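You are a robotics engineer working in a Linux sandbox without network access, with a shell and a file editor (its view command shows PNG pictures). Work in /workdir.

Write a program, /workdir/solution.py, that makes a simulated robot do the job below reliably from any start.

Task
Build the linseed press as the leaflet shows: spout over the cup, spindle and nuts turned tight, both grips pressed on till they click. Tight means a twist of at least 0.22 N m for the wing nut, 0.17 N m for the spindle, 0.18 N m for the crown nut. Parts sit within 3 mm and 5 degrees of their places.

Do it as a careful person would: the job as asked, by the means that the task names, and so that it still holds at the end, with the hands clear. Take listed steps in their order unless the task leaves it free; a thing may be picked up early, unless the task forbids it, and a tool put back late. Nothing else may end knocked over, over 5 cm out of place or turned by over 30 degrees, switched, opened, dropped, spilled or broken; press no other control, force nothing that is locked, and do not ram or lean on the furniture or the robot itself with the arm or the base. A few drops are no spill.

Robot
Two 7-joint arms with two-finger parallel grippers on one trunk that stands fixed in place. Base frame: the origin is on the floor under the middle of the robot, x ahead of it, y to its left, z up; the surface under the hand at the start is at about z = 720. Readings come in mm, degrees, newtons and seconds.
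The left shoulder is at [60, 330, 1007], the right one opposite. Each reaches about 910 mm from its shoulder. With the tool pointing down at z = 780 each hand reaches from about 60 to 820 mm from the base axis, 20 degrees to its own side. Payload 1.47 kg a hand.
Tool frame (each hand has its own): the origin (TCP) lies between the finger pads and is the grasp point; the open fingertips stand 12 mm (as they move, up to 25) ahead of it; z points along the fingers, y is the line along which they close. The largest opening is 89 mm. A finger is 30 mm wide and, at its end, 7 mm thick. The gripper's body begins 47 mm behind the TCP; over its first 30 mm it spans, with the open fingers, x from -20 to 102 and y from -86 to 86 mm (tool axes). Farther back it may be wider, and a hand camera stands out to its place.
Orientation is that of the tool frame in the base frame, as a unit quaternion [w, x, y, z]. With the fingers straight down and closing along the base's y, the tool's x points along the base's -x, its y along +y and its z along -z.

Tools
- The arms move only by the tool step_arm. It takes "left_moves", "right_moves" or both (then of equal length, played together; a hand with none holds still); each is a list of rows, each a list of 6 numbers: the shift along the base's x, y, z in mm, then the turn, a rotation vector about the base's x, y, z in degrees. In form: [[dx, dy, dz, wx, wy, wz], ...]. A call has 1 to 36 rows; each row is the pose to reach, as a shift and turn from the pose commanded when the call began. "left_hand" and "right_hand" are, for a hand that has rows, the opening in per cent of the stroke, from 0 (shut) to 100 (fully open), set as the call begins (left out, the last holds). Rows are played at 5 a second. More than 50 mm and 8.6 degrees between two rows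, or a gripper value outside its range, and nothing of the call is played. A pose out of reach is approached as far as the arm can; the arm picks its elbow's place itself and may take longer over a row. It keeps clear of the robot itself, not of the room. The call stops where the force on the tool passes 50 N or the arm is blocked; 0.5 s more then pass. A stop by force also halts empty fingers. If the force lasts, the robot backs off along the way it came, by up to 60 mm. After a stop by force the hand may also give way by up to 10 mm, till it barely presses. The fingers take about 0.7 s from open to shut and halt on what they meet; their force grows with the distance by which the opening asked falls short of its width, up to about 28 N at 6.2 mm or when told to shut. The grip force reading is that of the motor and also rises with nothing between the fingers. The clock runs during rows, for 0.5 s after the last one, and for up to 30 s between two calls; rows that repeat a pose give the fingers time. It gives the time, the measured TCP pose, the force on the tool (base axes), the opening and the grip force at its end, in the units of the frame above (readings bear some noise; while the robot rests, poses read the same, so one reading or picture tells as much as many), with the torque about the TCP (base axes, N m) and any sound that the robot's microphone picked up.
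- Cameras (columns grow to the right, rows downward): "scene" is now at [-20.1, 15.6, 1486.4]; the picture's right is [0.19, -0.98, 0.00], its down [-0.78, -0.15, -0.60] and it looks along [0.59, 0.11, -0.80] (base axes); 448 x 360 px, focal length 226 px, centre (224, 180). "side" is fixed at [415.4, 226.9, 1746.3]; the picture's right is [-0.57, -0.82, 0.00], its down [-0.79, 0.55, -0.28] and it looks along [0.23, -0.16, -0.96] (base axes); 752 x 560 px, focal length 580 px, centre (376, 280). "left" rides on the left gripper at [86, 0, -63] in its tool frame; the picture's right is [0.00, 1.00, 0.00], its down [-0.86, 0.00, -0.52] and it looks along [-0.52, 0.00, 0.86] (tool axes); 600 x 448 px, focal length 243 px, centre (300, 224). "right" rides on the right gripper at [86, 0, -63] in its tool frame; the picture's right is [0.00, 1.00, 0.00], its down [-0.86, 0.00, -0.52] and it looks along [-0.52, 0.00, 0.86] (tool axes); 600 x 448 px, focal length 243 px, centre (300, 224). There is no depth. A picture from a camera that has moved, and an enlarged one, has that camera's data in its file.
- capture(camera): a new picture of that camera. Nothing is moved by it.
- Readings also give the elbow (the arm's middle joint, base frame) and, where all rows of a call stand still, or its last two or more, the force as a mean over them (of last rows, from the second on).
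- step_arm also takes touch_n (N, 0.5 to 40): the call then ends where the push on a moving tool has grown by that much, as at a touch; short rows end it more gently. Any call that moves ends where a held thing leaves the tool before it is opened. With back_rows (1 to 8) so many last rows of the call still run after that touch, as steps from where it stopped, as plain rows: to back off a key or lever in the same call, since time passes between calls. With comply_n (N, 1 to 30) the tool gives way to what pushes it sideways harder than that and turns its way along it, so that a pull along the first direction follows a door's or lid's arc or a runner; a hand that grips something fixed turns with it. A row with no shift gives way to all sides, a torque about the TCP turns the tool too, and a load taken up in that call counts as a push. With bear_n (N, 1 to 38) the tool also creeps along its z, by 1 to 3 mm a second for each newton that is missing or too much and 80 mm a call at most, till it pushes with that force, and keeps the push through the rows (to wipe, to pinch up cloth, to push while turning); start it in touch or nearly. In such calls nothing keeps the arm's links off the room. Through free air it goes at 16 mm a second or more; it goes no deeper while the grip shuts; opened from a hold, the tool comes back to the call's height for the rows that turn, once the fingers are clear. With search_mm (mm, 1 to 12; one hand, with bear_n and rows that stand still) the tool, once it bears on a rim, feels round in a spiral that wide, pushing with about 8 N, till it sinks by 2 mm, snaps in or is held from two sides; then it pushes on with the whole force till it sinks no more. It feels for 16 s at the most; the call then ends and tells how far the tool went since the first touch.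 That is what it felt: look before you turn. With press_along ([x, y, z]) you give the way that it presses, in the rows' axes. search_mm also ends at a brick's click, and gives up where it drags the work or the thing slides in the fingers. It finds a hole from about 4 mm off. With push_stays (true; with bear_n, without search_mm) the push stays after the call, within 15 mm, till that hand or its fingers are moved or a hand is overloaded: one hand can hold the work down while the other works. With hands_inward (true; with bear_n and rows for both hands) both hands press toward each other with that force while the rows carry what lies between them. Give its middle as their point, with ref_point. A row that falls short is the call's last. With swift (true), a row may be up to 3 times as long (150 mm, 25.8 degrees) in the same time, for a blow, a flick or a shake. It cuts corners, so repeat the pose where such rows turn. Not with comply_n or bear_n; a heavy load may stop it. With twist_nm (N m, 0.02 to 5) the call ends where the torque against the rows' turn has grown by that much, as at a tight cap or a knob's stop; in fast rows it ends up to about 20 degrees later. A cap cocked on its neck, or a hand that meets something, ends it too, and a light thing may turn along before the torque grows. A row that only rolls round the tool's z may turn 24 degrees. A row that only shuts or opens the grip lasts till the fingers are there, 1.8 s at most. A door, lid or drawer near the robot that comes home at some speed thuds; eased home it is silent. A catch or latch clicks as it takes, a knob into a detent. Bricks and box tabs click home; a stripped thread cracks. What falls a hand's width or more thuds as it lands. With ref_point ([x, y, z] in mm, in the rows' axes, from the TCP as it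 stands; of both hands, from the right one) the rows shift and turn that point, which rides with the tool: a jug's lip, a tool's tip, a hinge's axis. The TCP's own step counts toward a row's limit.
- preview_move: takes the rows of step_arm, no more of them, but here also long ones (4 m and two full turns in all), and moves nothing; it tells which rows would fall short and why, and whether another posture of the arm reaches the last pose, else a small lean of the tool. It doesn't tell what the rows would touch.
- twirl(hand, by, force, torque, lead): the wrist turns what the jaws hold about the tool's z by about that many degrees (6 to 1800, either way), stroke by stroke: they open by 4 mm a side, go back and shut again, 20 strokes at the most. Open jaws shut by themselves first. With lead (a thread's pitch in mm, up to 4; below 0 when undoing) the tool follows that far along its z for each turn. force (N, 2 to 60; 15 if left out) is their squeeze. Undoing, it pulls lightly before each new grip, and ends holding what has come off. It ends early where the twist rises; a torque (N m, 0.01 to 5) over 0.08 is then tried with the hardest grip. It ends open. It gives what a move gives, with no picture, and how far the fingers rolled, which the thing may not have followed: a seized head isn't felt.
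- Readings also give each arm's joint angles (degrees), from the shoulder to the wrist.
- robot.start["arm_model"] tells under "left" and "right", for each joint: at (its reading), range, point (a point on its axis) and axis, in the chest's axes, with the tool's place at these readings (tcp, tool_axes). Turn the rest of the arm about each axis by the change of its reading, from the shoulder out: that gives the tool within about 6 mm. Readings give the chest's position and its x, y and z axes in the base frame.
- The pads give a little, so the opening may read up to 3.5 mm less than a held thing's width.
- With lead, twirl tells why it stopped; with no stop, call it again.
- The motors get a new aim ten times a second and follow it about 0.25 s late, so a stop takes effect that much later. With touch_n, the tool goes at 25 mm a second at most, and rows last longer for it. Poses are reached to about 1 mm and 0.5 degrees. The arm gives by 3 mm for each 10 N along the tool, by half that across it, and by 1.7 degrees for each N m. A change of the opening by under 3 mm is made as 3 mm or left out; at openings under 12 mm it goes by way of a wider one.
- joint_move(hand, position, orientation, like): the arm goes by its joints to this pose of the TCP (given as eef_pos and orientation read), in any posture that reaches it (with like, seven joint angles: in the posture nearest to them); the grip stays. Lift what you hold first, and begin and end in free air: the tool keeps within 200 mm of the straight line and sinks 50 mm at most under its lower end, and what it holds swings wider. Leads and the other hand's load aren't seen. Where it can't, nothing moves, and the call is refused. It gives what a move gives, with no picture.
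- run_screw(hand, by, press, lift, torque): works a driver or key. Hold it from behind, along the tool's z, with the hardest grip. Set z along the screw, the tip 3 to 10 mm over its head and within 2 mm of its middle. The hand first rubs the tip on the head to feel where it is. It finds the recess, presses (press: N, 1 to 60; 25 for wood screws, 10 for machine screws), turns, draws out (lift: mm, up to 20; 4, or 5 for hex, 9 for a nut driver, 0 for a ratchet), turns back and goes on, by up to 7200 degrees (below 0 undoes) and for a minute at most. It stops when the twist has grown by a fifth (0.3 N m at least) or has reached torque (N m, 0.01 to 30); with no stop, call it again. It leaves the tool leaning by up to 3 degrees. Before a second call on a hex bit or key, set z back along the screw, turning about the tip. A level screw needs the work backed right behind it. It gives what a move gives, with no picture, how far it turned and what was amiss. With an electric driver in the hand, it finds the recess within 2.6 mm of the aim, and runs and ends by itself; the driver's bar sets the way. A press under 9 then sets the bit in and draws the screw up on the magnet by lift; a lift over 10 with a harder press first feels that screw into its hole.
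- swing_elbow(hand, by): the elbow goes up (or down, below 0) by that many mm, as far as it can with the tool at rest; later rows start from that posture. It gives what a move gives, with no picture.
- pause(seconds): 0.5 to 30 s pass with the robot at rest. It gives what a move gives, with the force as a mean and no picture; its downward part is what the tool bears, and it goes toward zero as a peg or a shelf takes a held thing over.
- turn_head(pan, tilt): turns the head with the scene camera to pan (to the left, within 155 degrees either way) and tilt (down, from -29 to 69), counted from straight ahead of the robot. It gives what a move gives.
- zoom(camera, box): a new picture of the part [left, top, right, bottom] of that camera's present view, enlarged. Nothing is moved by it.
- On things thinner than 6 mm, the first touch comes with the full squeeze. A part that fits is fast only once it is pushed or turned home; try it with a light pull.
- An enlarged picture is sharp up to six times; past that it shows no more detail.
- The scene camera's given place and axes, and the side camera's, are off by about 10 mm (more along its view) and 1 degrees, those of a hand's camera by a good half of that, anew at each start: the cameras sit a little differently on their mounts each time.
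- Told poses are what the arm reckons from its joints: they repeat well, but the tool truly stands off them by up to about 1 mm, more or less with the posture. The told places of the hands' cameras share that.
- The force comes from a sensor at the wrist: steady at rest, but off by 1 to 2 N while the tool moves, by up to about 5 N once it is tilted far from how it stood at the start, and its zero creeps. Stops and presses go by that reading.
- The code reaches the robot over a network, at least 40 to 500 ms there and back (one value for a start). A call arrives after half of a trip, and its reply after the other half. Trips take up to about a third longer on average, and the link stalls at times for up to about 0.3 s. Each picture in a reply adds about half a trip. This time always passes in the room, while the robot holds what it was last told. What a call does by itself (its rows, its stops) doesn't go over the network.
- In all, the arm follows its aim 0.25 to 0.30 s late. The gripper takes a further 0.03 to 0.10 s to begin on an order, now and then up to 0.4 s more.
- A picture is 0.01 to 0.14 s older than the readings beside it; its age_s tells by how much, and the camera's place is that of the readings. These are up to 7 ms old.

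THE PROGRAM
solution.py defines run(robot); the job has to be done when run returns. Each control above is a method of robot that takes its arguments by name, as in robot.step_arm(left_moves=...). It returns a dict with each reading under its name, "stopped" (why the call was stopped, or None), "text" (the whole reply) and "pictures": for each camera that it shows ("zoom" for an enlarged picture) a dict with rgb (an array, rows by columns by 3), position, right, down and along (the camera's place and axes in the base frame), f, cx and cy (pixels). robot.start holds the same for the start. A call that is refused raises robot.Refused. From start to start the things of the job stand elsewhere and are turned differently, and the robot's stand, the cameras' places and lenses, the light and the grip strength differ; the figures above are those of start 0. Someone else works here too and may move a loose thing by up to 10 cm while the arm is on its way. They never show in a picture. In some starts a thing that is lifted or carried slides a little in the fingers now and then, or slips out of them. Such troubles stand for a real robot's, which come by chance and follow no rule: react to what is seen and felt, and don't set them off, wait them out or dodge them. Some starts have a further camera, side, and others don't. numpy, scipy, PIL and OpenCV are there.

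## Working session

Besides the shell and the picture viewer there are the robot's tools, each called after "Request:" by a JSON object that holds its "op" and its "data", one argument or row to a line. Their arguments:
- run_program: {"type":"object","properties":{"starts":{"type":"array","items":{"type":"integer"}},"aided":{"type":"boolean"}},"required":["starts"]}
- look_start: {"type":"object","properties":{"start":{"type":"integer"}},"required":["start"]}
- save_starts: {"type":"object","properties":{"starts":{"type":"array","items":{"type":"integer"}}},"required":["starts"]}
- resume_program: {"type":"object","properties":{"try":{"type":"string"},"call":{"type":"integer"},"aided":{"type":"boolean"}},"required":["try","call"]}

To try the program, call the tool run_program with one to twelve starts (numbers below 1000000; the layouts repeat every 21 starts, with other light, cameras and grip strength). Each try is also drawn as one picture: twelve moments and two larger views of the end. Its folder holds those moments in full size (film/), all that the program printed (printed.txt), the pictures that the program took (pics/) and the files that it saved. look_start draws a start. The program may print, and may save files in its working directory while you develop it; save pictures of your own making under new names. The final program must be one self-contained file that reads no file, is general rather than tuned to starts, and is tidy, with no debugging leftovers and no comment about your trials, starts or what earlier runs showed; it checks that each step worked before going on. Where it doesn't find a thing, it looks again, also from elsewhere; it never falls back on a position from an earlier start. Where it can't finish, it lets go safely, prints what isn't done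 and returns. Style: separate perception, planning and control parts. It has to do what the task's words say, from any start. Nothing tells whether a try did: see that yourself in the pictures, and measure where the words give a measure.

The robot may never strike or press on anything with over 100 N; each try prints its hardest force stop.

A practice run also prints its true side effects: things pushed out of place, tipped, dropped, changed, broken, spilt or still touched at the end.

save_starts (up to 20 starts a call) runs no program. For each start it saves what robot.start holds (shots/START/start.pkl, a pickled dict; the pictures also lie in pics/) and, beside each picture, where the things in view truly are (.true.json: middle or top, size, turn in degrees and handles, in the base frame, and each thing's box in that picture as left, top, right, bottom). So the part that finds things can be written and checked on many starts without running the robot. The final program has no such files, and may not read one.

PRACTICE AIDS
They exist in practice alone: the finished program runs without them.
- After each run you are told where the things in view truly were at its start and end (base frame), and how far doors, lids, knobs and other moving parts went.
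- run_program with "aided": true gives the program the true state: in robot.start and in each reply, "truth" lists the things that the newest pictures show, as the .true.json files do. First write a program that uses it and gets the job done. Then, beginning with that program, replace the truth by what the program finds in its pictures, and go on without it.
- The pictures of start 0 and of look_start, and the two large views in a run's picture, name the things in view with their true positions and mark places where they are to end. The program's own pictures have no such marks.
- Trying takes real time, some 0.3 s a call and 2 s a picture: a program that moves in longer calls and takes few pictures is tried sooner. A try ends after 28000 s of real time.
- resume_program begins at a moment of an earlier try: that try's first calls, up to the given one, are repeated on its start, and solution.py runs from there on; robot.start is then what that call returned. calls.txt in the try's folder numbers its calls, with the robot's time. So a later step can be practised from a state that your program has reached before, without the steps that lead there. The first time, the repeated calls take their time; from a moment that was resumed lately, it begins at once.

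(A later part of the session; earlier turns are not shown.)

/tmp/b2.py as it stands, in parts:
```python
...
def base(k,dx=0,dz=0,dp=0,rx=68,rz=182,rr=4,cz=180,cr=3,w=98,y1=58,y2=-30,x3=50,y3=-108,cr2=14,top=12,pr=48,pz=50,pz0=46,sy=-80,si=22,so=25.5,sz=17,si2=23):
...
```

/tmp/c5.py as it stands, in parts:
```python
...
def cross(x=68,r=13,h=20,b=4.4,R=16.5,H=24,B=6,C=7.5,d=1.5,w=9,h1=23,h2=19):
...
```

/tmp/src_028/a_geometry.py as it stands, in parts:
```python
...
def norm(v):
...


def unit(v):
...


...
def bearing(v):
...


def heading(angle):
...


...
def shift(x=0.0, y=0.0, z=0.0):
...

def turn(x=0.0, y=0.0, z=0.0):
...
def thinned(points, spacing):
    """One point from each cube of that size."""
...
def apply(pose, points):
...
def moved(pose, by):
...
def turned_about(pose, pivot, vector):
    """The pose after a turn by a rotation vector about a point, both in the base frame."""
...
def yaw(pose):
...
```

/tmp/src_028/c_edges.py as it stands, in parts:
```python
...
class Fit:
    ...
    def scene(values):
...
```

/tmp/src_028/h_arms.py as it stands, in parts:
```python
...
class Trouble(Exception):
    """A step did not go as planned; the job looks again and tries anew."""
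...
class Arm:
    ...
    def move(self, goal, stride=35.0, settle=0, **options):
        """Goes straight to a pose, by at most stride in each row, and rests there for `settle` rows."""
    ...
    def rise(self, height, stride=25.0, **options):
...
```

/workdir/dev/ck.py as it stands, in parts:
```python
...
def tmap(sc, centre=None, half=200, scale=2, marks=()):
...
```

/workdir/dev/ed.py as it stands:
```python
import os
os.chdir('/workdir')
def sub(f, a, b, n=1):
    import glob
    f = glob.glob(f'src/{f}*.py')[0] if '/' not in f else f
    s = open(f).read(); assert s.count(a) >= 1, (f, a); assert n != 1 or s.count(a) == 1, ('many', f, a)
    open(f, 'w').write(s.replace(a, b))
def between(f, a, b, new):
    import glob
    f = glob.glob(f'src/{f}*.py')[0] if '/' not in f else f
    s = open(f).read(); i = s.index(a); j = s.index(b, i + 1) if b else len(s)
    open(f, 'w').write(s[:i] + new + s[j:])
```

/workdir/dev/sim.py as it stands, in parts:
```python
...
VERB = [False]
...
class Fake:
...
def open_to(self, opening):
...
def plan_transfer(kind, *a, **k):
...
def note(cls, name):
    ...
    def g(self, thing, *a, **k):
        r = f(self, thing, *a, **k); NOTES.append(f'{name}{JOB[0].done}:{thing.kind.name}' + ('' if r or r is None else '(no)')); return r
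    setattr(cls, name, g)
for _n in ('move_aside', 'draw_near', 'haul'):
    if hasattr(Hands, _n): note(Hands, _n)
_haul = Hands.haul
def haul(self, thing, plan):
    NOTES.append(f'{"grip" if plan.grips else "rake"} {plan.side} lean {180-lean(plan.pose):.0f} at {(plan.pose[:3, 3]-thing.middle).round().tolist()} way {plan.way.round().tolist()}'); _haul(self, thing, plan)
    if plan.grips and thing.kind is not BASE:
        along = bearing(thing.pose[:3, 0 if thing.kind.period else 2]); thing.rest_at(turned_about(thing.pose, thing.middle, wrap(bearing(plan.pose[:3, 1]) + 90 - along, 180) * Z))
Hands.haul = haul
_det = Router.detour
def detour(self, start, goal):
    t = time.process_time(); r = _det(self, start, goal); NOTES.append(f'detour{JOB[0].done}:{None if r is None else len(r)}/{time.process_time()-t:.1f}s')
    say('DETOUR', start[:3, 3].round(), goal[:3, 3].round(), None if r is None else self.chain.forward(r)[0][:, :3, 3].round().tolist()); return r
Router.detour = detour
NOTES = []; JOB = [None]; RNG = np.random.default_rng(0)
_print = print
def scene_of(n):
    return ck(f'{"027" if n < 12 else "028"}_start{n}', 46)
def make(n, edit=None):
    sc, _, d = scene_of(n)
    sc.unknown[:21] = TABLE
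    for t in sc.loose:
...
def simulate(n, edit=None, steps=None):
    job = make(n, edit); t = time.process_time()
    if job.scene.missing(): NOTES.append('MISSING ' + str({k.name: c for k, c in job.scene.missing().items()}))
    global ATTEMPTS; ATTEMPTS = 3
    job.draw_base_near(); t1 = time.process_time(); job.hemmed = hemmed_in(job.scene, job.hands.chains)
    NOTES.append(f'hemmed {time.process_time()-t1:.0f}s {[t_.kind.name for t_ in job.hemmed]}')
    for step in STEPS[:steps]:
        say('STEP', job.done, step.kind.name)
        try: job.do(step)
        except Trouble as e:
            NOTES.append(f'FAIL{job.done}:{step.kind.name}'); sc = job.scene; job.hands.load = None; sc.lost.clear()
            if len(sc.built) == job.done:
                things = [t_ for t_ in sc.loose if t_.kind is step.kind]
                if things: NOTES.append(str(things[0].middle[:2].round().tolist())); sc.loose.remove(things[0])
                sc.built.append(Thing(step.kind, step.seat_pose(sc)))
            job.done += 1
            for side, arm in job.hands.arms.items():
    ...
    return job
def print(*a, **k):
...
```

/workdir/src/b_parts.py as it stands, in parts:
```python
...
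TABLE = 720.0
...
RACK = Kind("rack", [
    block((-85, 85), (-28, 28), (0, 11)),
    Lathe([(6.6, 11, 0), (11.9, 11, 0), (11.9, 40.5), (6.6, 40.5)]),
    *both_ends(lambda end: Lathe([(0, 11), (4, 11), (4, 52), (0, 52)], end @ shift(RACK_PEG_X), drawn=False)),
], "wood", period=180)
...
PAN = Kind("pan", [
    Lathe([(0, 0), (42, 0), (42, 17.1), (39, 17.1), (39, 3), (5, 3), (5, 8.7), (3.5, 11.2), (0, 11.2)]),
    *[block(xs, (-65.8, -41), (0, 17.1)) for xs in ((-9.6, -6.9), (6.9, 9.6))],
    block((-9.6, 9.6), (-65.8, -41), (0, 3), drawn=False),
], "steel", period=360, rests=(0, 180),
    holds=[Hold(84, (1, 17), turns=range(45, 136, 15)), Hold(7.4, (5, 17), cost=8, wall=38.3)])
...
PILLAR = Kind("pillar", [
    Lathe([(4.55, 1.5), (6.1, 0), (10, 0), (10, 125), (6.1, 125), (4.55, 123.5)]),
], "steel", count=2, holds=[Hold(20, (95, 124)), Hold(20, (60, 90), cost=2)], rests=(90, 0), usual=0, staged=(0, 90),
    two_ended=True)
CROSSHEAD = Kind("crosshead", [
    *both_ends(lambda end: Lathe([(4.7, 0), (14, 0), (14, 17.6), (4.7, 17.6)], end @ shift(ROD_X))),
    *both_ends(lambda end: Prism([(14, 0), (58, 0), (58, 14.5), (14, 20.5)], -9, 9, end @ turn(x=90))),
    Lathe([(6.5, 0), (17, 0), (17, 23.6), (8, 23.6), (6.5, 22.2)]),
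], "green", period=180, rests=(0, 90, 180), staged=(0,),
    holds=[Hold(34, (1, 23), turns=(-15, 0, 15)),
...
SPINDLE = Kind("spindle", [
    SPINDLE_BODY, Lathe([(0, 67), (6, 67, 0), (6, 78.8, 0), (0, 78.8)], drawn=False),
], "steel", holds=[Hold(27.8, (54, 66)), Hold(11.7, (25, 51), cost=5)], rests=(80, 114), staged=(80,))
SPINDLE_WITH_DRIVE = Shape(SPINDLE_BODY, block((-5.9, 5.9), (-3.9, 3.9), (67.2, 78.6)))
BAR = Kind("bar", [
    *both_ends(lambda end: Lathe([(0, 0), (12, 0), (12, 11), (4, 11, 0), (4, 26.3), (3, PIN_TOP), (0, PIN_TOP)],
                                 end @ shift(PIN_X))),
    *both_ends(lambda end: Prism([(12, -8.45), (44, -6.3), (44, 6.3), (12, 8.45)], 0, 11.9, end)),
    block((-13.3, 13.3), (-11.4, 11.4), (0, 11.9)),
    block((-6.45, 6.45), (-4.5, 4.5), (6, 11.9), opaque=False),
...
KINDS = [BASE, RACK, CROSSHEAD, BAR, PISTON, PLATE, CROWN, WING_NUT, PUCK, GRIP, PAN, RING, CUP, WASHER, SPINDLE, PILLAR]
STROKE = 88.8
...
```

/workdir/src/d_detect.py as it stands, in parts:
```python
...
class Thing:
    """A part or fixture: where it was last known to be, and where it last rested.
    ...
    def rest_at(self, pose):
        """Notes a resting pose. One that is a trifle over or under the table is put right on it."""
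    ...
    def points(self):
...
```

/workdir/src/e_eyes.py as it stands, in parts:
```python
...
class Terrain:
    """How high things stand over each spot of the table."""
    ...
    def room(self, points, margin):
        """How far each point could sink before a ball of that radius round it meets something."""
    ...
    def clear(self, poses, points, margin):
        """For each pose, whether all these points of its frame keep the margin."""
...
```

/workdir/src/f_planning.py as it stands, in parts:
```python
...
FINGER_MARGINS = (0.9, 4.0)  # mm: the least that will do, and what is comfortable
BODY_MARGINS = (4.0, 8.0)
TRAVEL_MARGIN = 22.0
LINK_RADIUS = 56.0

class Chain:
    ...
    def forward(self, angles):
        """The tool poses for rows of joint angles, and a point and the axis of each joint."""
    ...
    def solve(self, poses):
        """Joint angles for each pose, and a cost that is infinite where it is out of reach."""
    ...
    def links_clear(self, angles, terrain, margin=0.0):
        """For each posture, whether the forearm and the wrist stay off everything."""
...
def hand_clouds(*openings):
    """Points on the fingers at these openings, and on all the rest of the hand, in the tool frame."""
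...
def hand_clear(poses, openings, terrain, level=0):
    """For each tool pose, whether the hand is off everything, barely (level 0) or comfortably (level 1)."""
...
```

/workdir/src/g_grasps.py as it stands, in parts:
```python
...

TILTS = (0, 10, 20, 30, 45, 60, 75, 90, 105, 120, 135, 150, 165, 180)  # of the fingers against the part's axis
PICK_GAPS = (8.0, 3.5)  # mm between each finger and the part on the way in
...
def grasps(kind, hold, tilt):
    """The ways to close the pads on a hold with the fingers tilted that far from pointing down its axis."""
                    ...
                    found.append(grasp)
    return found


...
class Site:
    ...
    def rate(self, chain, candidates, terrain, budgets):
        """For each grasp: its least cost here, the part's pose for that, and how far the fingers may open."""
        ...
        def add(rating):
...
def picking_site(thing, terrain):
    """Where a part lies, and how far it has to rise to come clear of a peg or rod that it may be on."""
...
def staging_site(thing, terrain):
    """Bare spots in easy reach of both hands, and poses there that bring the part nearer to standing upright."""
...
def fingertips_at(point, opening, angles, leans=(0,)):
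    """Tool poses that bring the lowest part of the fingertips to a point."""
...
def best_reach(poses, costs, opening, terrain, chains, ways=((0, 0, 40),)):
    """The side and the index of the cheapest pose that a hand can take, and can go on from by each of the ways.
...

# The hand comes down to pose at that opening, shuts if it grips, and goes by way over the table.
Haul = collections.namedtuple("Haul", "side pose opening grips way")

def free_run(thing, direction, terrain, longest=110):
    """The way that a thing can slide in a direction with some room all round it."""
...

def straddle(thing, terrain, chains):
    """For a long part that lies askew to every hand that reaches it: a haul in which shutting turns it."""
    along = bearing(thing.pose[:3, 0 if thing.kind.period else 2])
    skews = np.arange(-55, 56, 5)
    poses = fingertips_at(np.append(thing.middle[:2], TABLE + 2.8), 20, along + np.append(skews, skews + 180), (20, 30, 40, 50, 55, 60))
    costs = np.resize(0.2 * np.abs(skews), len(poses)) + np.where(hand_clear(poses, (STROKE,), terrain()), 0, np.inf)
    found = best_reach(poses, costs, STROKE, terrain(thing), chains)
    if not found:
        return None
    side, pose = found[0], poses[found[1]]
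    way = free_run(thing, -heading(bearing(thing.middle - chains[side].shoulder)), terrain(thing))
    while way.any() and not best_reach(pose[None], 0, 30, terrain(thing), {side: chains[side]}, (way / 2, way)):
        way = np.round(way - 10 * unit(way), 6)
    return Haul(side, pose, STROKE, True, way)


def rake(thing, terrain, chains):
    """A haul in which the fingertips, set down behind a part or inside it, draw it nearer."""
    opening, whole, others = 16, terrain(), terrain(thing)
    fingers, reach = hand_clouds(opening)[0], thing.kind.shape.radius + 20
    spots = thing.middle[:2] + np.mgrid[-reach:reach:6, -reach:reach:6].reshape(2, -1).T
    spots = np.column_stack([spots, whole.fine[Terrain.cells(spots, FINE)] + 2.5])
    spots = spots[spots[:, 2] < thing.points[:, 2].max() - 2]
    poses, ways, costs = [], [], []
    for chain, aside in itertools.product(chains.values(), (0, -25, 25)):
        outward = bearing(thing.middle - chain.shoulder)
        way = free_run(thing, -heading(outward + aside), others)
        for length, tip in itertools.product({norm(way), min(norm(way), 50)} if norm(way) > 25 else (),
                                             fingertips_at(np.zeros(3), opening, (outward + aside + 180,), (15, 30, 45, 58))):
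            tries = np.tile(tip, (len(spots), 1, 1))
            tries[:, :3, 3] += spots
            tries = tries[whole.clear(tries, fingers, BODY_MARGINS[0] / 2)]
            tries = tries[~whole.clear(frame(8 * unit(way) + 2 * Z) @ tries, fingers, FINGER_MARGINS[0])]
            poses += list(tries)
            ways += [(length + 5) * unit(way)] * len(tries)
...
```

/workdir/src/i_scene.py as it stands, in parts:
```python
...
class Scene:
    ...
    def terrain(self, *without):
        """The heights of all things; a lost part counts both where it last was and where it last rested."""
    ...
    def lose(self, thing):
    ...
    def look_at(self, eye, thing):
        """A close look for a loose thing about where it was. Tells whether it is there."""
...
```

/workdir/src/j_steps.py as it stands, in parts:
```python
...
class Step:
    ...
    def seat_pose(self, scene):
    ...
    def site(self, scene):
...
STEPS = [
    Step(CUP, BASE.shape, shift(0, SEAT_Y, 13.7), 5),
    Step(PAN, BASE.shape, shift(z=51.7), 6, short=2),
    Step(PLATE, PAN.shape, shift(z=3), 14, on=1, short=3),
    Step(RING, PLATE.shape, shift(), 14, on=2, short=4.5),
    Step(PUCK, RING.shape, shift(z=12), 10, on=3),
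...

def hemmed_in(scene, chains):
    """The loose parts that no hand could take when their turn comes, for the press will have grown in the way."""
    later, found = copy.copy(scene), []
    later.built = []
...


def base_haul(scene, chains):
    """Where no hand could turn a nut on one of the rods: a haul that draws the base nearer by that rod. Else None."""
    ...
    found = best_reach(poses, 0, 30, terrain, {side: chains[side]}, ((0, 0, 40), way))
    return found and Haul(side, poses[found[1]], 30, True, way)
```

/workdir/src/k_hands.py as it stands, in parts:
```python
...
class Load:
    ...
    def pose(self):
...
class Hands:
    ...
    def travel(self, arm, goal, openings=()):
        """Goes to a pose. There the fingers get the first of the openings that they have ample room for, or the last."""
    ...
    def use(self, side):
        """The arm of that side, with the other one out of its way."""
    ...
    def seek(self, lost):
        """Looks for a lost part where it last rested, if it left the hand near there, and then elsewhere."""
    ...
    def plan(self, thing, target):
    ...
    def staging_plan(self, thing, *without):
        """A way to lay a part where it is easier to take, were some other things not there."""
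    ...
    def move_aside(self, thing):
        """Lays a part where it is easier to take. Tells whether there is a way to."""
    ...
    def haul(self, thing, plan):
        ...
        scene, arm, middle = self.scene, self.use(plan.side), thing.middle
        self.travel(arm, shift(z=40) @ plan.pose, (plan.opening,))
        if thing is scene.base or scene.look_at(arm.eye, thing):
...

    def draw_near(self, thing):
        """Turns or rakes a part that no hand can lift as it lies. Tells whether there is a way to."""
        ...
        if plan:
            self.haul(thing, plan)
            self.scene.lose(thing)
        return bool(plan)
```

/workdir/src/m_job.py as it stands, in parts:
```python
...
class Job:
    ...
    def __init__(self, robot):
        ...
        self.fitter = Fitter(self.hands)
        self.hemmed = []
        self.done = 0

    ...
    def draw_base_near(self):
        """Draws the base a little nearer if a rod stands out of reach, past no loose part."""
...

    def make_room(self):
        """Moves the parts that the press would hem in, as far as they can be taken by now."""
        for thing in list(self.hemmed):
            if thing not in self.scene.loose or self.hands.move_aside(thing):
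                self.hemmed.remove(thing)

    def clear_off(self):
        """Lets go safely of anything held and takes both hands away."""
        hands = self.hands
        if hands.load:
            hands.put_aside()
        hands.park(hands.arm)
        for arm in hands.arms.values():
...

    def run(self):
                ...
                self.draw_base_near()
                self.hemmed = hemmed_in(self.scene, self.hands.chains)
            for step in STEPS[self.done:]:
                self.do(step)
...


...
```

```bash
cd /workdir; cat > /tmp/t2.py <<'EOF'
exec(open('/workdir/dev/sim.py').read())
job=make(6); ch=job.hands.chains['right']
for tilt in (0,15,30,45,52,58,65,72):
    rs=np.arange(650,960,2); P=np.vstack([fingertips_at(np.array([60+r,-330,TABLE+2.5]),16,(180,),(tilt,)) for r in rs])
    a,c=ch.solve(P); ok=np.isfinite(c); a2,c2=ch.solve(shift(z=40)@P); T=Terrain(job.scene.unknown*0+TABLE,[])
    print(tilt,P[0,:3,2].round(2),rs[ok].max(), rs[ok&np.isfinite(c2)].max(), hand_clear(P[:1],(16,),T), hand_clear(P[:1],(88.8,),T), ch.links_clear(a[ok][-1:],T), a[ok][-1].round())
for n,k in ((6,CROSSHEAD),(11,PAN)):
    job=make(n); t=[t for t in job.scene.loose if t.kind is k][0]; print(t.pose[:3,3], yaw(t.pose), norm((t.middle-ch.shoulder)[:2]))
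EOF
python3 /tmp/t2.py
```

```text
0 [-0.  0. -1.] 718 718 [ True] [ True] [ True] [-0. 72.  0. 40.  0. 68. -0.]
15 [ 0.26 -0.   -0.97] 772 772 [ True] [ True] [ True] [-0. 74.  0. 40.  0. 51. -0.]
30 [ 0.5  -0.   -0.87] 826 826 [ True] [ True] [ True] [-0. 78.  0. 40.  0. 32. -0.]
45 [ 0.71 -0.   -0.71] 862 862 [ True] [ True] [ True] [-0. 83.  0. 39.  0. 12. -0.]
52 [ 0.79 -0.   -0.62] 870 870 [ True] [ True] [ True] [-0. 86.  0. 40.  0.  2. -0.]
58 [ 0.85 -0.   -0.53] 872 872 [ True] [ True] [ True] [-0. 88.  0. 41. -0. -7.  0.]
65 [ 0.91 -0.   -0.42] 872 872 [ True] [ True] [ True] [ -0.  92.   0.  39.  -0. -15.   0.]
72 [ 0.95 -0.   -0.31] 862 862 [False] [False] [False] [ -0.  95.   0.  40.  -0. -26.   0.]
[ 917.06 -243.9   720.  ] 112.32788476490576 861.1413242512378
[ 909.96 -152.96  720.  ] -86.01003335510433 856.1802781936507
```

```bash
cd /workdir; cat > /tmp/e8.py <<'EOF'
exec(open('/workdir/dev/ed.py').read())
between('g_', "def rake(", None, '''def rake(thing, terrain, chains):
    """A haul in which the shut fingertips bear on a part and draw it nearer."""
    whole, others, fingers = terrain(), terrain(thing), hand_clouds(0)[0]
    spots = thinned(thing.points[whole.room(thing.points, FINGER_MARGINS[0]) > -1.5], 5)
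    poses, ways, costs = [], [], []
    for chain, aside in itertools.product(chains.values(), (0, -25, 25)):
        outward = bearing(thing.middle - chain.shoulder) + aside
        run = free_run(thing, -heading(outward), others)
        for way, tip in itertools.product((run, run / 2) if run.any() else (), fingertips_at(Z, 0, (outward + 180,), (15, 30, 45, 58))):
            resting = whole.clear([moved(tip, spot + 2 * Z) for spot in spots], fingers, FINGER_MARGINS[0])
            for spot in spots[resting]:
                poses.append(moved(tip, spot))
                ways.append(way)
                costs.append(0.1 * (norm(np.cross(spot - thing.middle, unit(way))[2]) + spot[2] - TABLE - norm(way)) + 0.04 * abs(aside))
    poses, ways = np.array(poses), np.array(ways)
    found = costs and best_reach(poses, costs, 0, others, chains, ((0, 0, 40), ways / 3, ways * 2 / 3, ways))
    return Haul(found[0], poses[found[1]], 0, ways[found[1]]) if found else None
''')
sub('g_', '''# The hand comes down to pose at that opening, shuts if it grips, and goes by way over the table.
Haul = collections.namedtuple("Haul", "side pose opening grips way")''', '''# The hand comes down to pose at that opening, shuts or bears down, and goes by way over the table.
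Haul = collections.namedtuple("Haul", "side pose opening way")''')
sub('g_', "STROKE, True, way)", "STROKE, way)")
sub('j_', "30, True, way)", "30, way)")
between('k_', "    def haul(self", "    def draw_near(self", '''    def haul(self, thing, plan):
        """Draws a thing over the table as planned. Where it ends has to be seen anew."""
        scene, arm, middle = self.scene, self.use(plan.side), thing.middle
        self.travel(arm, shift(z=40) @ plan.pose, (plan.opening,))
        if thing is not scene.base and not scene.look_at(arm.eye, thing):
            return
        goal = moved(plan.pose, (thing.middle - middle) * (1, 1, 0))
        arm.move(shift(z=8) @ goal, 5, touch_n=5)
        arm.move(shift(z=0 if plan.opening else -7) @ goal, 1.5, settle=1, touch_n=5)
        if arm.pose[2, 3] < goal[2, 3] + 4:
            arm.open_to(0)
            arm.move(moved(arm.aim, plan.way + (Z if plan.opening else -0.7 * Z)), 5, settle=1)
            thing.rest_at(moved(thing.pose, (arm.pose - goal)[:3, 3] * (1, 1, 0)))
            arm.open_to(min(arm.width + 20, plan.opening))
        arm.rise(40, 10)

''')
sub('dev/sim.py', "plan.grips", "plan.opening", 9)
EOF
python3 /tmp/e8.py; cat > /tmp/t2.py <<'EOF'
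exec(open('/workdir/dev/sim.py').read())
VERB[0]=True
simulate(11,steps=2)
job=make(6); t=[t for t in job.scene.loose if t.kind is CROSSHEAD][0]; t0=time.time(); print(rake(t,job.scene.terrain,job.hands.chains), time.time()-t0)
job.scene.loose=[o for o in job.scene.loose if o.kind is not PILLAR]; print(rake(t,job.scene.terrain,job.hands.chains))
EOF
python3 /tmp/t2.py | cut -c1-260; dev/simall 6 11
```

```text
    PLAN cup 1.5s ('left', 5.2, 'lean', 10, 10, 'tcp', [3.0, 0.0, 33.0], 'w', 42, 'from', [756.0, 160.0, 720.0], 'to', [520.0, 180.0, 720.0], 0)
    PLAN plate 0.6s ('left', 9.3, 'lean', 0, 0, 'tcp', [0.0, 0.0, 25.0], 'w', 43.2, 'from', [382.0, 106.0, 720.0], 'to', [445.0, 120.0, 720.0], 0)
    PLAN ring 1.5s ('right', 7.6, 'lean', 10, 10, 'tcp', [-4.0, 0.0, 28.0], 'w', 58.4, 'from', [755.0, -89.0, 720.0], 'to', [430.0, 120.0, 720.0], 0)
    PLAN puck 0.4s ('left', 2.5, 'lean', 0, 0, 'tcp', [0.0, 0.0, 28.0], 'w', 41.6, 'from', [531.0, 198.0, 720.0], 'to', [460.0, 135.0, 720.0], 0)
    PLAN ring 1.4s ('right', 7.6, 'lean', 10, 10, 'tcp', [-4.0, 0.0, 28.0], 'w', 58.4, 'from', [755.0, -89.0, 720.0], 'to', [430.0, 120.0, 720.0], 0)
    PLAN ring 1.4s ('right', 7.6, 'lean', 10, 10, 'tcp', [-4.0, 0.0, 28.0], 'w', 58.4, 'from', [755.0, -89.0, 720.0], 'to', [430.0, 120.0, 720.0], 0)
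    PLAN crosshead 1.0s ('right', 4.6, 'lean', 0, 0, 'tcp', [0.0, 0.0, 30.0], 'w', 34, 'from', [652.0, -217.0, 720.0], 'to', [535.0, -255.0, 720.0], 0)
    PLAN washer 0.3s ('right', 10.7, 'lean', 0, 0, 'tcp', [0.0, 0.0, 25.0], 'w', 24, 'from', [512.0, -216.0, 720.0], 'to', [460.0, -180.0, 720.0], 0)
    PLAN washer 0.3s ('right', 10.7, 'lean', 0, 0, 'tcp', [0.0, 0.0, 25.0], 'w', 24, 'from', [512.0, -216.0, 720.0], 'to', [460.0, -180.0, 720.0], 0)
    PLAN wing nut 0.3s ('left', 7.4, 'lean', 0, 0, 'tcp', [0.0, 0.0, 30.0], 'w', 18.2, 'from', [605.0, 208.0, 720.0], 'to', [460.0, 120.0, 720.0], 0)
    PLAN wing nut 0.2s ('left', 7.4, 'lean', 0, 0, 'tcp', [0.0, 0.0, 30.0], 'w', 18.2, 'from', [605.0, 208.0, 720.0], 'to', [460.0, 120.0, 720.0], 0)
    PLAN grip 1.1s ('right', 17.3, 'lean', 60, 30, 'tcp', [-15.0, 0.0, 38.0], 'w', 23, 'from', [567.0, -244.0, 731.0], 'to', [505.0, -195.0, 720.0], 0)
    PLAN grip 0.4s ('right', 29.6, 'lean', 30, 30, 'tcp', [-19.0, 0.0, 8.0], 'w', 23, 'from', [602.0, -158.0, 731.0], 'to', [536.0, -195.0, 731.0], 90)
    PLAN grip 1.0s ('right', 17.3, 'lean', 60, 30, 'tcp', [-15.0, 0.0, 38.0], 'w', 23, 'from', [567.0, -244.0, 731.0], 'to', [505.0, -195.0, 720.0], 0)
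    PLAN grip 0.4s ('right', 29.6, 'lean', 30, 30, 'tcp', [-19.0, 0.0, 8.0], 'w', 23, 'from', [602.0, -158.0, 731.0], 'to', [536.0, -195.0, 731.0], 90)
    STEP 0 cup
    PLAN cup 0.7s ('left', 3.6, 'lean', 10, 10, 'tcp', [10.0, 0.0, 33.0], 'w', 42, 'from', [756.0, 160.0, 720.0], 'to', [590.0, 35.0, 734.0], 0)
    STEP 1 pan
    PLAN pan 1.5s None
    PLAN pan 0.7s None
    PLAN pan 0.5s None
    TROUBLE the pan has to be sought attempt persist
    PLAN pan 0.5s None
    PLAN pan 0.4s ('left', 10.1, 'lean', 10, 10, 'tcp', [-5.0, 8.0, 21.0], 'w', 84, 'from', [559.0, -142.0, 720.0], 'to', [577.0, -43.0, 772.0], 0)
11 22s ['hemmed 12s []', 'move_aside1:pan(no)', 'rake right lean 58 at [-34.0, 21.0, 34.0] way [-78.0, -16.0, -0.0]', 'haul1:pan', 'draw_near1:pan', 'T1:the pan has to be sought']
Haul(side='right', pose=array([[   0.7 ,   -0.15,    0.7 ,  894.82],
       [  -0.11,   -0.99,   -0.11, -239.59],
       [   0.71,    0.  ,   -0.71,  770.87],
       [   0.  ,    0.  ,    0.  ,    1.  ]]), opening=0, way=array([-59.29,   9.19,  -0.  ])) 1.3646421432495117
Haul(side='right', pose=array([[   0.53,    0.1 ,    0.84,  889.68],
       [   0.05,   -0.99,    0.08, -246.23],
       [   0.85,    0.  ,   -0.53,  769.03],
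       [   0.  ,    0.  ,    0.  ,    1.  ]]), opening=0, way=array([-49.75,  -5.  ,  -0.  ]))
6 40s [hemmed 14s [], move_aside10:crosshead(no), rake right lean 58 at [-27.0, -2.0, 37.0] way [-50.0, -5.0, -0.0], haul10:crosshead, draw_near10:crosshead, T10:the crosshead has to be sought]
11 37s [hemmed 11s [], move_aside1:pan(no), rake right lean 58 at [-34.0, 21.0, 34.0] way [-78.0, -16.0, -0.0], haul1:pan, draw_near1:pan, T1:the pan has to be sought, move_aside14:wing nut(no), grip right lean 50 at [-8.0, 1.0, 19.0] way [-0.0, -0.0, -0.0], haul14:wing nut, draw_near14:wing nut, T14:the wing nut has to be sought, move_aside19:grip]
```

```bash
cd /workdir; cat > /tmp/t2.py <<'EOF'
exec(open('/workdir/dev/sim.py').read())
VERB[0]=True
hemmed_in=lambda *a: []
simulate(11,steps=2); print(NOTES)
EOF
python3 /tmp/t2.py | cut -c1-600; grep -n "def fetch" -A18 src/m_job.py | head -30
```

```text
    STEP 0 cup
    PLAN cup 0.7s ('left', 3.6, 'lean', 10, 10, 'tcp', [10.0, 0.0, 33.0], 'w', 42, 'from', [756.0, 160.0, 720.0], 'to', [590.0, 35.0, 734.0], 0)
    STEP 1 pan
    PLAN pan 1.3s None
    PLAN pan 0.7s None
    PLAN pan 0.5s None
    TROUBLE the pan has to be sought attempt persist
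    PLAN pan 0.5s None
    PLAN pan 0.4s ('left', 10.1, 'lean', 10, 10, 'tcp', [-5.0, 8.0, 21.0], 'w', 84, 'from', [559.0, -142.0, 720.0], 'to', [577.0, -43.0, 772.0], 0)
11 9s ['hemmed 0s []', 'move_aside1:pan(no)', 'rake right lean 58 at [-34.0, 21.0, 34.0] way [-78.0, -16.0, -0.0]', 'haul1:pan', 'draw_near1:pan', 'T1:the pan has to be sought']
['hemmed 0s []', 'move_aside1:pan(no)', 'rake right lean 58 at [-34.0, 21.0, 34.0] way [-78.0, -16.0, -0.0]', 'haul1:pan', 'draw_near1:pan', 'T1:the pan has to be sought']
67:    def fetch(self, step):
68-        """Gets a part for this step into a hand, with a grasp that suits its seat."""
69-        hands, scene = self.hands, self.scene
70-        for turn_number in range(5):
71-            things = [thing for thing in scene.loose if thing.kind is step.kind]
72-            if not things:
73-                scene.lost.append(Thing(step.kind, scene.base.pose @ shift(0, 100)))
74-            if scene.lost:
75-                raise Trouble(f"the {step.kind.name} has to be sought")
76-            plans = [(hands.plan(thing, step.site(scene)), thing) for thing in things]
77-            plan, thing = min(((plan, thing) for plan, thing in plans if plan), key=lambda entry: entry[0].cost, default=(None, None))
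78-            easy = plan and (turn_number or plan.cost < 23 + 0.05 * lean(thing.pose))
79-            if easy or (plan and not hands.move_aside(thing)):
80-                return hands.take(thing, plan)
81-            if not plan and not self.free(things):
82-                break
83-        raise Trouble(f"there is no way to take the {step.kind.name}")
84-
85-    def attempt(self, step):
```

```bash
cd /workdir; cat > /tmp/e9.py <<'EOF'
exec(open('/workdir/dev/ed.py').read())
sub('m_', "            if not things:\n", "            if not things and not scene.lost:\n")
EOF
python3 /tmp/e9.py; dev/simall 0,1,2,3,4,5,6,7,8,9 10,11,12,13,14,15,16,17,18,19
```

```text
0 54s [hemmed 20s [], move_aside7:piston(no), move_aside7:pillar]
1 24s [hemmed 10s []]
2 36s [hemmed 12s [], move_aside15:spindle(no), grip right lean 50 at [-8.0, -2.0, 17.0] way [-49.0, -11.0, 0.0], haul15:spindle, draw_near15:spindle, T15:the spindle has to be sought, unreach15:[846.0, -147.0, 825.0]]
3 25s [hemmed 9s []]
4 26s [hemmed 9s [], move_aside15:spindle, move_aside19:grip]
5 26s [hemmed 9s [], move_aside19:grip]
6 37s [hemmed 12s [], move_aside10:crosshead(no), rake right lean 58 at [-27.0, -2.0, 37.0] way [-50.0, -5.0, -0.0], haul10:crosshead, draw_near10:crosshead, T10:the crosshead has to be sought, grip right lean 50 at [-7.0, 4.0, 17.0] way [-0.0, -0.0, -0.0]]
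7 35s ["hemmed 15s [grip]", move_aside0:grip, detour1:2/0.0s, detour2:2/0.0s, move_aside15:spindle]
8 34s [hemmed 12s [], move_aside19:grip]
9 33s [hemmed 14s [], move_aside16:bar]
10 42s [hemmed 19s [], move_aside15:spindle(no), grip right lean 50 at [-5.0, -7.0, 17.0] way [-10.0, -2.0, 0.0], haul15:spindle, draw_near15:spindle, T15:the spindle has to be sought, move_aside15:spindle, move_aside19:grip]
11 32s [hemmed 10s [], move_aside1:pan(no), rake right lean 58 at [-34.0, 21.0, 34.0] way [-78.0, -16.0, -0.0], haul1:pan, draw_near1:pan, T1:the pan has to be sought, move_aside1:pan, move_aside14:wing nut(no), grip right lean 50 at [-8.0, 1.0, 19.0] way [-0.0, -0.0, -0.0], haul14:wing nut, draw_near14:wing nut, T14:the wing nut has to be sought, move_aside19:grip]
12 27s [grip right lean 30 at [78.0, -17.0, 72.0] way [-49.0, -11.0, -0.0], haul0:base, hemmed 8s [], move_aside19:grip]
13 25s ["hemmed 6s [grip]", move_aside0:grip, move_aside1:pan]
14 26s [hemmed 9s []]
15 25s ["hemmed 8s [grip]", move_aside0:grip]
16 21s [hemmed 7s []]
17 30s ["hemmed 9s [grip]", move_aside0:grip, move_aside16:bar]
18 39s ["hemmed 11s [spindle]", move_aside0:spindle(no), move_aside1:spindle(no), move_aside2:spindle(no), move_aside3:spindle(no), move_aside4:spindle(no), move_aside5:spindle(no), move_aside6:spindle(no), move_aside7:spindle(no), move_aside8:spindle(no), move_aside9:spindle(no), move_aside10:spindle(no), move_aside11:spindle(no), move_aside12:spindle(no), move_aside13:spindle(no), move_aside14:spindle(no), move_aside15:spindle(no), draw_near15:spindle(no), T15:there is no way to take the sp, FAIL15:spindle, [754.0, 32.0]]
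19 22s [hemmed 6s [], move_aside19:grip]
```

```bash
cd /workdir; cat > /tmp/t2.py <<'EOF'
exec(open('/workdir/dev/sim.py').read())
job=make(18); sc=job.scene; t=[t for t in sc.loose if t.kind is SPINDLE][0]; print(t.pose[:3,3], t.pose[:3,2], sc.base.pose[:3,3])
cv2.imwrite('/tmp/m.png',tmap(sc,t.middle,half=260,scale=2))
VERB[0]=True
print(straddle(t,sc.terrain,job.hands.chains)); print(rake(t,sc.terrain,job.hands.chains))
others=[o for o in sc.loose if o is not t and o.kind.holds]
job.hands.staging_plan(t,*others)
sc.loose=[t]; print(straddle(t,sc.terrain,job.hands.chains)); print(rake(t,sc.terrain,job.hands.chains))
EOF
python3 /tmp/t2.py | cut -c1-300
```

```text
[709.54  40.38 724.29] [ 0.97 -0.18  0.17] [635.78  -1.9  720.5 ]
Haul(side='right', pose=array([[  0.94,   0.08,   0.34, 757.77],
       [  0.07,  -1.  ,   0.03,  32.47],
       [  0.34,   0.  ,  -0.94, 750.08],
       [  0.  ,   0.  ,   0.  ,   1.  ]]), opening=88.8, way=array([-0., -0., -0.]))
None
    PLAN spindle 0.7s None
Haul(side='right', pose=array([[  0.94,   0.08,   0.34, 757.77],
       [  0.07,  -1.  ,   0.03,  32.47],
       [  0.34,   0.  ,  -0.94, 750.08],
       [  0.  ,   0.  ,   0.  ,   1.  ]]), opening=88.8, way=array([-0., -0., -0.]))
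None
```

View /tmp/m.png

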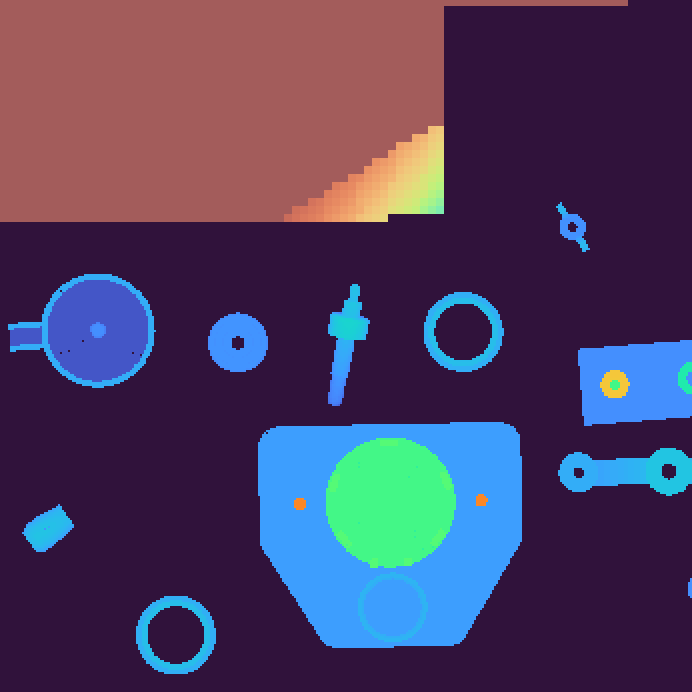

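```bash
cd /workdir; cat > /tmp/t2.py <<'EOF'
exec(open('/workdir/dev/sim.py').read())
job=make(18); sc=job.scene; w=[t for t in sc.loose if t.kind is SPINDLE][0]
ter=sc.terrain(w); site=picking_site(w,ter); print(site.rise)
for side,ch in job.hands.chains.items():
  for hold in SPINDLE.holds:
    for tilt in (75,90,97,105,120,135):
        c=grasps(SPINDLE,hold,tilt)
        tools=(site.poses[None]@np.array([g.pose for g in c])[:,None]).reshape(-1,4,4); tools=tools[(np.abs(tools[:,2,1])<.55)&(tools[:,2,2]<-.25)]
        a,cost=ch.solve(tools); ok=np.isfinite(cost); hc=hand_clear(tools,(hold.width,hold.width+7),ter); lc=ch.links_clear(a,ter); a2,c2=ch.solve(shift(z=55)@tools)
        print(side,hold.width,tilt,len(c),'reach',ok.sum(),'hand',hc.sum(),'both',(ok&hc).sum(),'links',(ok&hc&lc).sum(),'up',(ok&hc&lc&np.isfinite(c2)).sum(), np.isfinite(site.rate(ch,c,ter,np.full(len(c),60.))[0]).sum())
EOF
python3 /tmp/t2.py | cut -c1-300
```

```text
55.0
left 27.8 75 64 reach 0 hand 6 both 0 links 0 up 0 0
left 27.8 90 70 reach 3 hand 35 both 0 links 0 up 0 0
left 27.8 97 66 reach 231 hand 14 both 14 links 0 up 0 0
left 27.8 105 64 reach 288 hand 7 both 7 links 0 up 0 0
left 27.8 120 56 reach 280 hand 0 both 0 links 0 up 0 0
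left 27.8 135 54 reach 270 hand 0 both 0 links 0 up 0 0Traceback (most recent call last):
  File "/tmp/t2.py", line 8, in <module>
    tools=(site.poses[None]@np.array([g.pose for g in c])[:,None]).reshape(-1,4,4); tools=tools[(np.abs(tools[:,2,1])<.55)&(tools[:,2,2]<-.25)]
           ~~~~~~~~~~~~~~~~^~~~~~~~~~~~~~~~~~~~~~~~~~~~~~~~~~~~~~
ValueError: matmul: Input operand 1 has a mismatch in its core dimension 0, with gufunc signature (n?,k),(k,m?)->(n?,m?) (size 0 is different from 4)
```

```bash
cd /workdir; sed -i 's/Hold(11.7, (25, 51), cost=5)/Hold(11.7, (14, 51), cost=5)/' src/b_parts.py; cat > /tmp/t2.py <<'EOF'
exec(open('/workdir/dev/sim.py').read())
job=make(18); sc=job.scene; w=[t for t in sc.loose if t.kind is SPINDLE][0]
ter=sc.terrain(w); site=picking_site(w,ter); print(site.rise)
for side,ch in job.hands.chains.items():
  for hold in SPINDLE.holds:
    for tilt in (90,97,105):
        c=grasps(SPINDLE,hold,tilt)
        tools=(site.poses[None]@np.array([g.pose for g in c])[:,None]).reshape(-1,4,4); tools=tools[(np.abs(tools[:,2,1])<.55)&(tools[:,2,2]<-.25)]
        a,cost=ch.solve(tools); ok=np.isfinite(cost); hc=hand_clear(tools,(hold.width,hold.width+7),ter); lc=ch.links_clear(a,ter); a2,c2=ch.solve(shift(z=55)@tools)
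        print(side,hold.width,tilt,len(c),'reach',ok.sum(),'hand',hc.sum(),'both',(ok&hc).sum(),'links',(ok&hc&lc).sum(),'up',(ok&hc&lc&np.isfinite(c2)).sum(), np.isfinite(site.rate(ch,c,ter,np.full(len(c),60.))[0]).sum())
        if (ok&hc&~lc).any() and tilt==97:
            A=a[ok&hc&~lc][:1]; _, points, axes = ch.forward(A); elbow, wrist, flange = points[:, 3], points[:, 5], points[:, 6]
            back, outward = np.sign(ch.shoulder[1]) * axes[:, 4:6].transpose(1, 0, 2)
            bulge = [wrist + length * back + 38 * outward for length in (0, 45, 90, 135)]
            spine = np.stack([*np.linspace(elbow, wrist - 10 * outward, 9), *bulge, (wrist + flange) / 2, flange], axis=1)[0]
            print(A.round(), np.column_stack([spine,ter.room(spine,56.)]).round()[6:].tolist())
EOF
python3 /tmp/t2.py | cut -c1-500
```

```text
55.0
left 27.8 90 70 reach 3 hand 35 both 0 links 0 up 0 0
left 27.8 97 66 reach 231 hand 14 both 14 links 0 up 0 0
[[24. 65.  0. 57. -6. 41. 17.]] [[546.0, 106.0, 994.0, 200.0], [584.0, 88.0, 979.0, 48.0], [621.0, 70.0, 964.0, 6.0], [642.0, 113.0, 968.0, 18.0], [608.0, 129.0, 992.0, 210.0], [573.0, 144.0, 1016.0, 219.0], [538.0, 159.0, 1041.0, 243.0], [671.0, 59.0, 929.0, -21.0], [717.0, 39.0, 893.0, 74.0]]
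left 27.8 105 64 reach 288 hand 7 both 7 links 0 up 0 0
left 11.7 90 70 reach 215 hand 7 both 7 links 0 up 0 0
left 11.7 97 154 reach 665 hand 3 both 3 links 0 up 0 0
[[24. 59.  0. 69. -7. 36. 19.]] [[527.0, 111.0, 1001.0, 203.0], [563.0, 94.0, 982.0, 192.0], [598.0, 76.0, 963.0, 13.0], [621.0, 118.0, 968.0, 37.0], [589.0, 133.0, 995.0, 206.0], [556.0, 148.0, 1023.0, 225.0], [524.0, 162.0, 1050.0, 253.0], [649.0, 64.0, 928.0, -30.0], [694.0, 43.0, 892.0, 64.0]]
left 11.7 105 147 reach 730 hand 0 both 0 links 0 up 0 0
right 27.8 90 70 reach 35 hand 35 both 0 links 0 up 0 0
right 27.8 97 66 reach 99 hand 14 both 0 links 0 up 0 0
right 27.8 105 64 reach 160 hand 7 both 7 links 0 up 0 0
right 11.7 90 70 reach 105 hand 7 both 0 links 0 up 0 0
right 11.7 97 154 reach 377 hand 3 both 3 links 0 up 0 0
[[ 31.  74.   0.  40. -14.  54.  49.]] [[531.0, -37.0, 986.0, 191.0], [567.0, -14.0, 977.0, 143.0], [603.0, 9.0, 968.0, 134.0], [631.0, -28.0, 979.0, 29.0], [596.0, -50.0, 997.0, 47.0], [560.0, -71.0, 1015.0, 209.0], [525.0, -92.0, 1033.0, 252.0], [652.0, 22.0, 931.0, -19.0], [694.0, 43.0, 892.0, 64.0]]
right 11.7 105 147 reach 388 hand 0 both 0 links 0 up 0 0
```

```bash
cd /workdir; cat > /tmp/e9.py <<'EOF'
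exec(open('/workdir/dev/ed.py').read())
between('g_', "def straddle(", "def rake(", '''def straddle(thing, terrain, chains):
    """For a long part that lies askew to every hand that reaches it: a haul in which shutting turns it."""
    whole, others = terrain(), terrain(thing)
    staging = staging_site(thing, others)
    for skew in (12, -12, 24, -24, 36, -36, 48, -48):
        turned = Thing(thing.kind, turned_about(thing.pose, thing.middle, skew * Z))
        plan = (others.room(turned.points[::10] + 4 * Z, BODY_MARGINS[0] / 2).min() > 0
                and plan_transfer(thing.kind, picking_site(turned, others), staging, others, chains))
        for opening in (STROKE, 65) if plan else ():
            if hand_clear((plan.source @ plan.grasp.pose)[None], (opening,), whole)[0]:
                return Haul(plan.side, plan.source @ plan.grasp.pose, opening, np.zeros(3))
    return None


''')
sub('f_', "LINK_RADIUS = 56.0", "LINK_RADIUS = 52.0")
sub('g_', "TILTS = (0, 10, 20, 30, 45, 60, 75, 90, 105,", "TILTS = (0, 10, 20, 30, 45, 60, 75, 90, 98, 105,")
between('m_', "    def make_room(self):", "    def clear_off(self", '''    def make_room(self):
        """Moves the parts that the press would hem in, as far as they can be taken by now."""
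        hands, scene = self.hands, self.scene
        for kind, spot in list(self.hemmed):
            things = [thing for thing in scene.loose if thing.kind is kind and norm(thing.middle - spot) < 25]
            if not things or hands.move_aside(things[0]):
                self.hemmed.remove((kind, spot))
            elif self.turns[kind] < 2 and hands.draw_near(things[0]):
                self.turns[kind] += 1
                raise Trouble(f"the {kind.name} has to be looked at anew")

''')
sub('m_', "        self.hemmed = []\n", "        self.hemmed, self.turns = [], collections.Counter()\n")
sub('j_', "    return found\n", "    return [(thing.kind, tuple(thing.middle)) for thing in found]\n")
sub('j_', '"""The loose parts that no hand could take when their turn comes, for the press will have grown in the way."""', '"""The kind and place of each loose part that no hand could take in its turn, with the press grown in the way."""')
sub('dev/sim.py', "t_.kind.name for t_ in job.hemmed", "t_[0].name for t_ in job.hemmed")
sub('dev/sim.py', "NOTES.append(f'{name}{JOB[0].done}:{thing.kind.name}' + ('' if r or r is None else '(no)'))", "(r or r is None) and NOTES.append(f'{name}{JOB[0].done}:{thing.kind.name}')")
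sub('dev/sim.py', "'draw_near', 'haul')", "'draw_near')")
EOF
python3 /tmp/e9.py; dev/simall 18,2,6 10,11,0
```

```text
18 36s ["hemmed 13s [spindle]", grip right lean 18 at [-1.0, -0.0, 19.0] way [0.0, 0.0, 0.0], draw_near0:spindle, T0:the spindle has to be looked a, move_aside0:spindle]
2 45s [hemmed 14s [], grip right lean 51 at [-22.0, -18.0, 20.0] way [0.0, 0.0, 0.0], draw_near15:spindle, T15:the spindle has to be sought, move_aside16:bar]
6 42s [hemmed 13s [], grip right lean 30 at [-58.0, 36.0, 22.0] way [0.0, 0.0, 0.0], draw_near10:crosshead, T10:the crosshead has to be sought]
10 50s [hemmed 21s [], grip right lean 40 at [-0.0, -0.0, 19.0] way [0.0, 0.0, 0.0], draw_near15:spindle, T15:the spindle has to be sought, move_aside15:spindle, move_aside19:grip]
11 37s [hemmed 11s [], rake right lean 58 at [-34.0, 21.0, 34.0] way [-78.0, -16.0, -0.0], draw_near1:pan, T1:the pan has to be sought, move_aside1:pan, grip right lean 60 at [-11.0, 3.0, 20.0] way [0.0, 0.0, 0.0], draw_near14:wing nut, T14:the wing nut has to be sought, move_aside19:grip]
0 58s [hemmed 20s [], move_aside7:pillar]
```

```bash
cd /workdir; cat > /tmp/e9.py <<'EOF'
exec(open('/workdir/dev/ed.py').read())
sub('g_', '''        for opening in (STROKE, 65) if plan else ():
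            if hand_clear((plan.source @ plan.grasp.pose)[None], (opening,), whole)[0]:
                return Haul(plan.side, plan.source @ plan.grasp.pose, opening, np.zeros(3))
''', '''        for opening in (STROKE, 65) if plan else ():
            pose = plan.source @ plan.grasp.pose
            lever = norm((apply(pose, 12 * Z) - thing.middle)[:2])
            if lever * np.radians(abs(skew)) < 13 and hand_clear(pose[None], (opening,), whole)[0]:
                return Haul(plan.side, pose, opening, np.zeros(3))
''')
between('j_', "def hemmed_in(", "def base_haul(", '''def hemmed_in(scene, chains, kinds):
    """The loose parts of these kinds that no hand could take in their turn, with the press grown in the way."""
    later, found = copy.copy(scene), []
    later.built, later.loose = list(scene.built), [thing for thing in scene.loose if thing.kind is RACK]
    for step in STEPS[len(scene.built):]:
        last_of_its_kind = all(other.kind is not step.kind for other in STEPS[len(later.built) + 1:])
        for thing in scene.loose if last_of_its_kind and step.kind in kinds else ():
            if thing.kind is step.kind and norm((thing.middle - scene.base.middle)[:2]) < 240:
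                terrain = later.terrain()
                if not plan_transfer(thing.kind, picking_site(thing, terrain), staging_site(thing, terrain), terrain, chains, 45):
                    found.append(thing)
        later.built.append(Thing(step.kind, step.seat_pose(later)))
        if step.kind is BAR:
            later.lost = [Thing(BAR, later.built[-1].pose @ turn(z=angle)) for angle in (45, 90, 135)]
    return found


''')
between('m_', "    def make_room(self):", "    def clear_off(self", '''    def make_room(self):
        """Moves the parts that the press would hem in, as far as they can be got at by now."""
        things = hemmed_in(self.scene, self.hands.chains, [kind for kind in KINDS if self.shifts_left[kind] > 0])
        self.shifts_left = collections.Counter({thing.kind: self.shifts_left[thing.kind] for thing in things})
        for thing in things:
            self.shifts_left[thing.kind] -= self.hands.move_aside(thing) or self.hands.draw_near(thing)

''')
sub('m_', "        self.hemmed, self.turns = [], collections.Counter()\n", "        self.shifts_left = collections.Counter({kind: 4 for kind in KINDS})\n")
sub('m_', "                self.hemmed = hemmed_in(self.scene, self.hands.chains)\n", "")
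sub('k_', '''            self.haul(thing, plan)
            self.scene.lose(thing)
''', '''            self.haul(thing, plan)
            self.scene.lose(thing)
            found = self.seek(thing)
            self.scene.lost.remove(thing)
            if found:
                self.scene.add(found)
''')
between('dev/sim.py', "    job.draw_base_near(); t1", "    for step in STEPS[:steps]:", "    job.draw_base_near()\n")
EOF
python3 /tmp/e9.py; dev/simall 18,2,6,7 10,11,13,12
```

```text
18 32s [grip right lean 18 at [-1.0, -0.0, 19.0] way [0.0, 0.0, 0.0], draw_near0:spindle, move_aside1:spindle]
2 42s [grip right lean 51 at [-22.0, -18.0, 20.0] way [0.0, 0.0, 0.0], draw_near15:spindle, move_aside16:bar]
6 49s [rake right lean 58 at [-27.0, -2.0, 37.0] way [-50.0, -5.0, -0.0], draw_near10:crosshead, grip right lean 45 at [-8.0, 7.0, 19.0] way [0.0, 0.0, 0.0]]
7 34s [detour1:2/0.0s, detour2:2/0.0s, move_aside15:spindle, move_aside19:grip]
10 39s [grip right lean 40 at [-0.0, -0.0, 19.0] way [0.0, 0.0, 0.0], draw_near15:spindle, move_aside15:spindle, move_aside19:grip]
11 32s [rake right lean 58 at [-34.0, 21.0, 34.0] way [-78.0, -16.0, -0.0], draw_near1:pan, move_aside1:pan, grip right lean 60 at [-11.0, 3.0, 20.0] way [0.0, 0.0, 0.0], draw_near14:wing nut, move_aside19:grip]
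13 29s [move_aside0:grip, move_aside1:pan]
12 32s [grip right lean 30 at [78.0, -17.0, 72.0] way [-49.0, -11.0, -0.0], move_aside19:grip]
```

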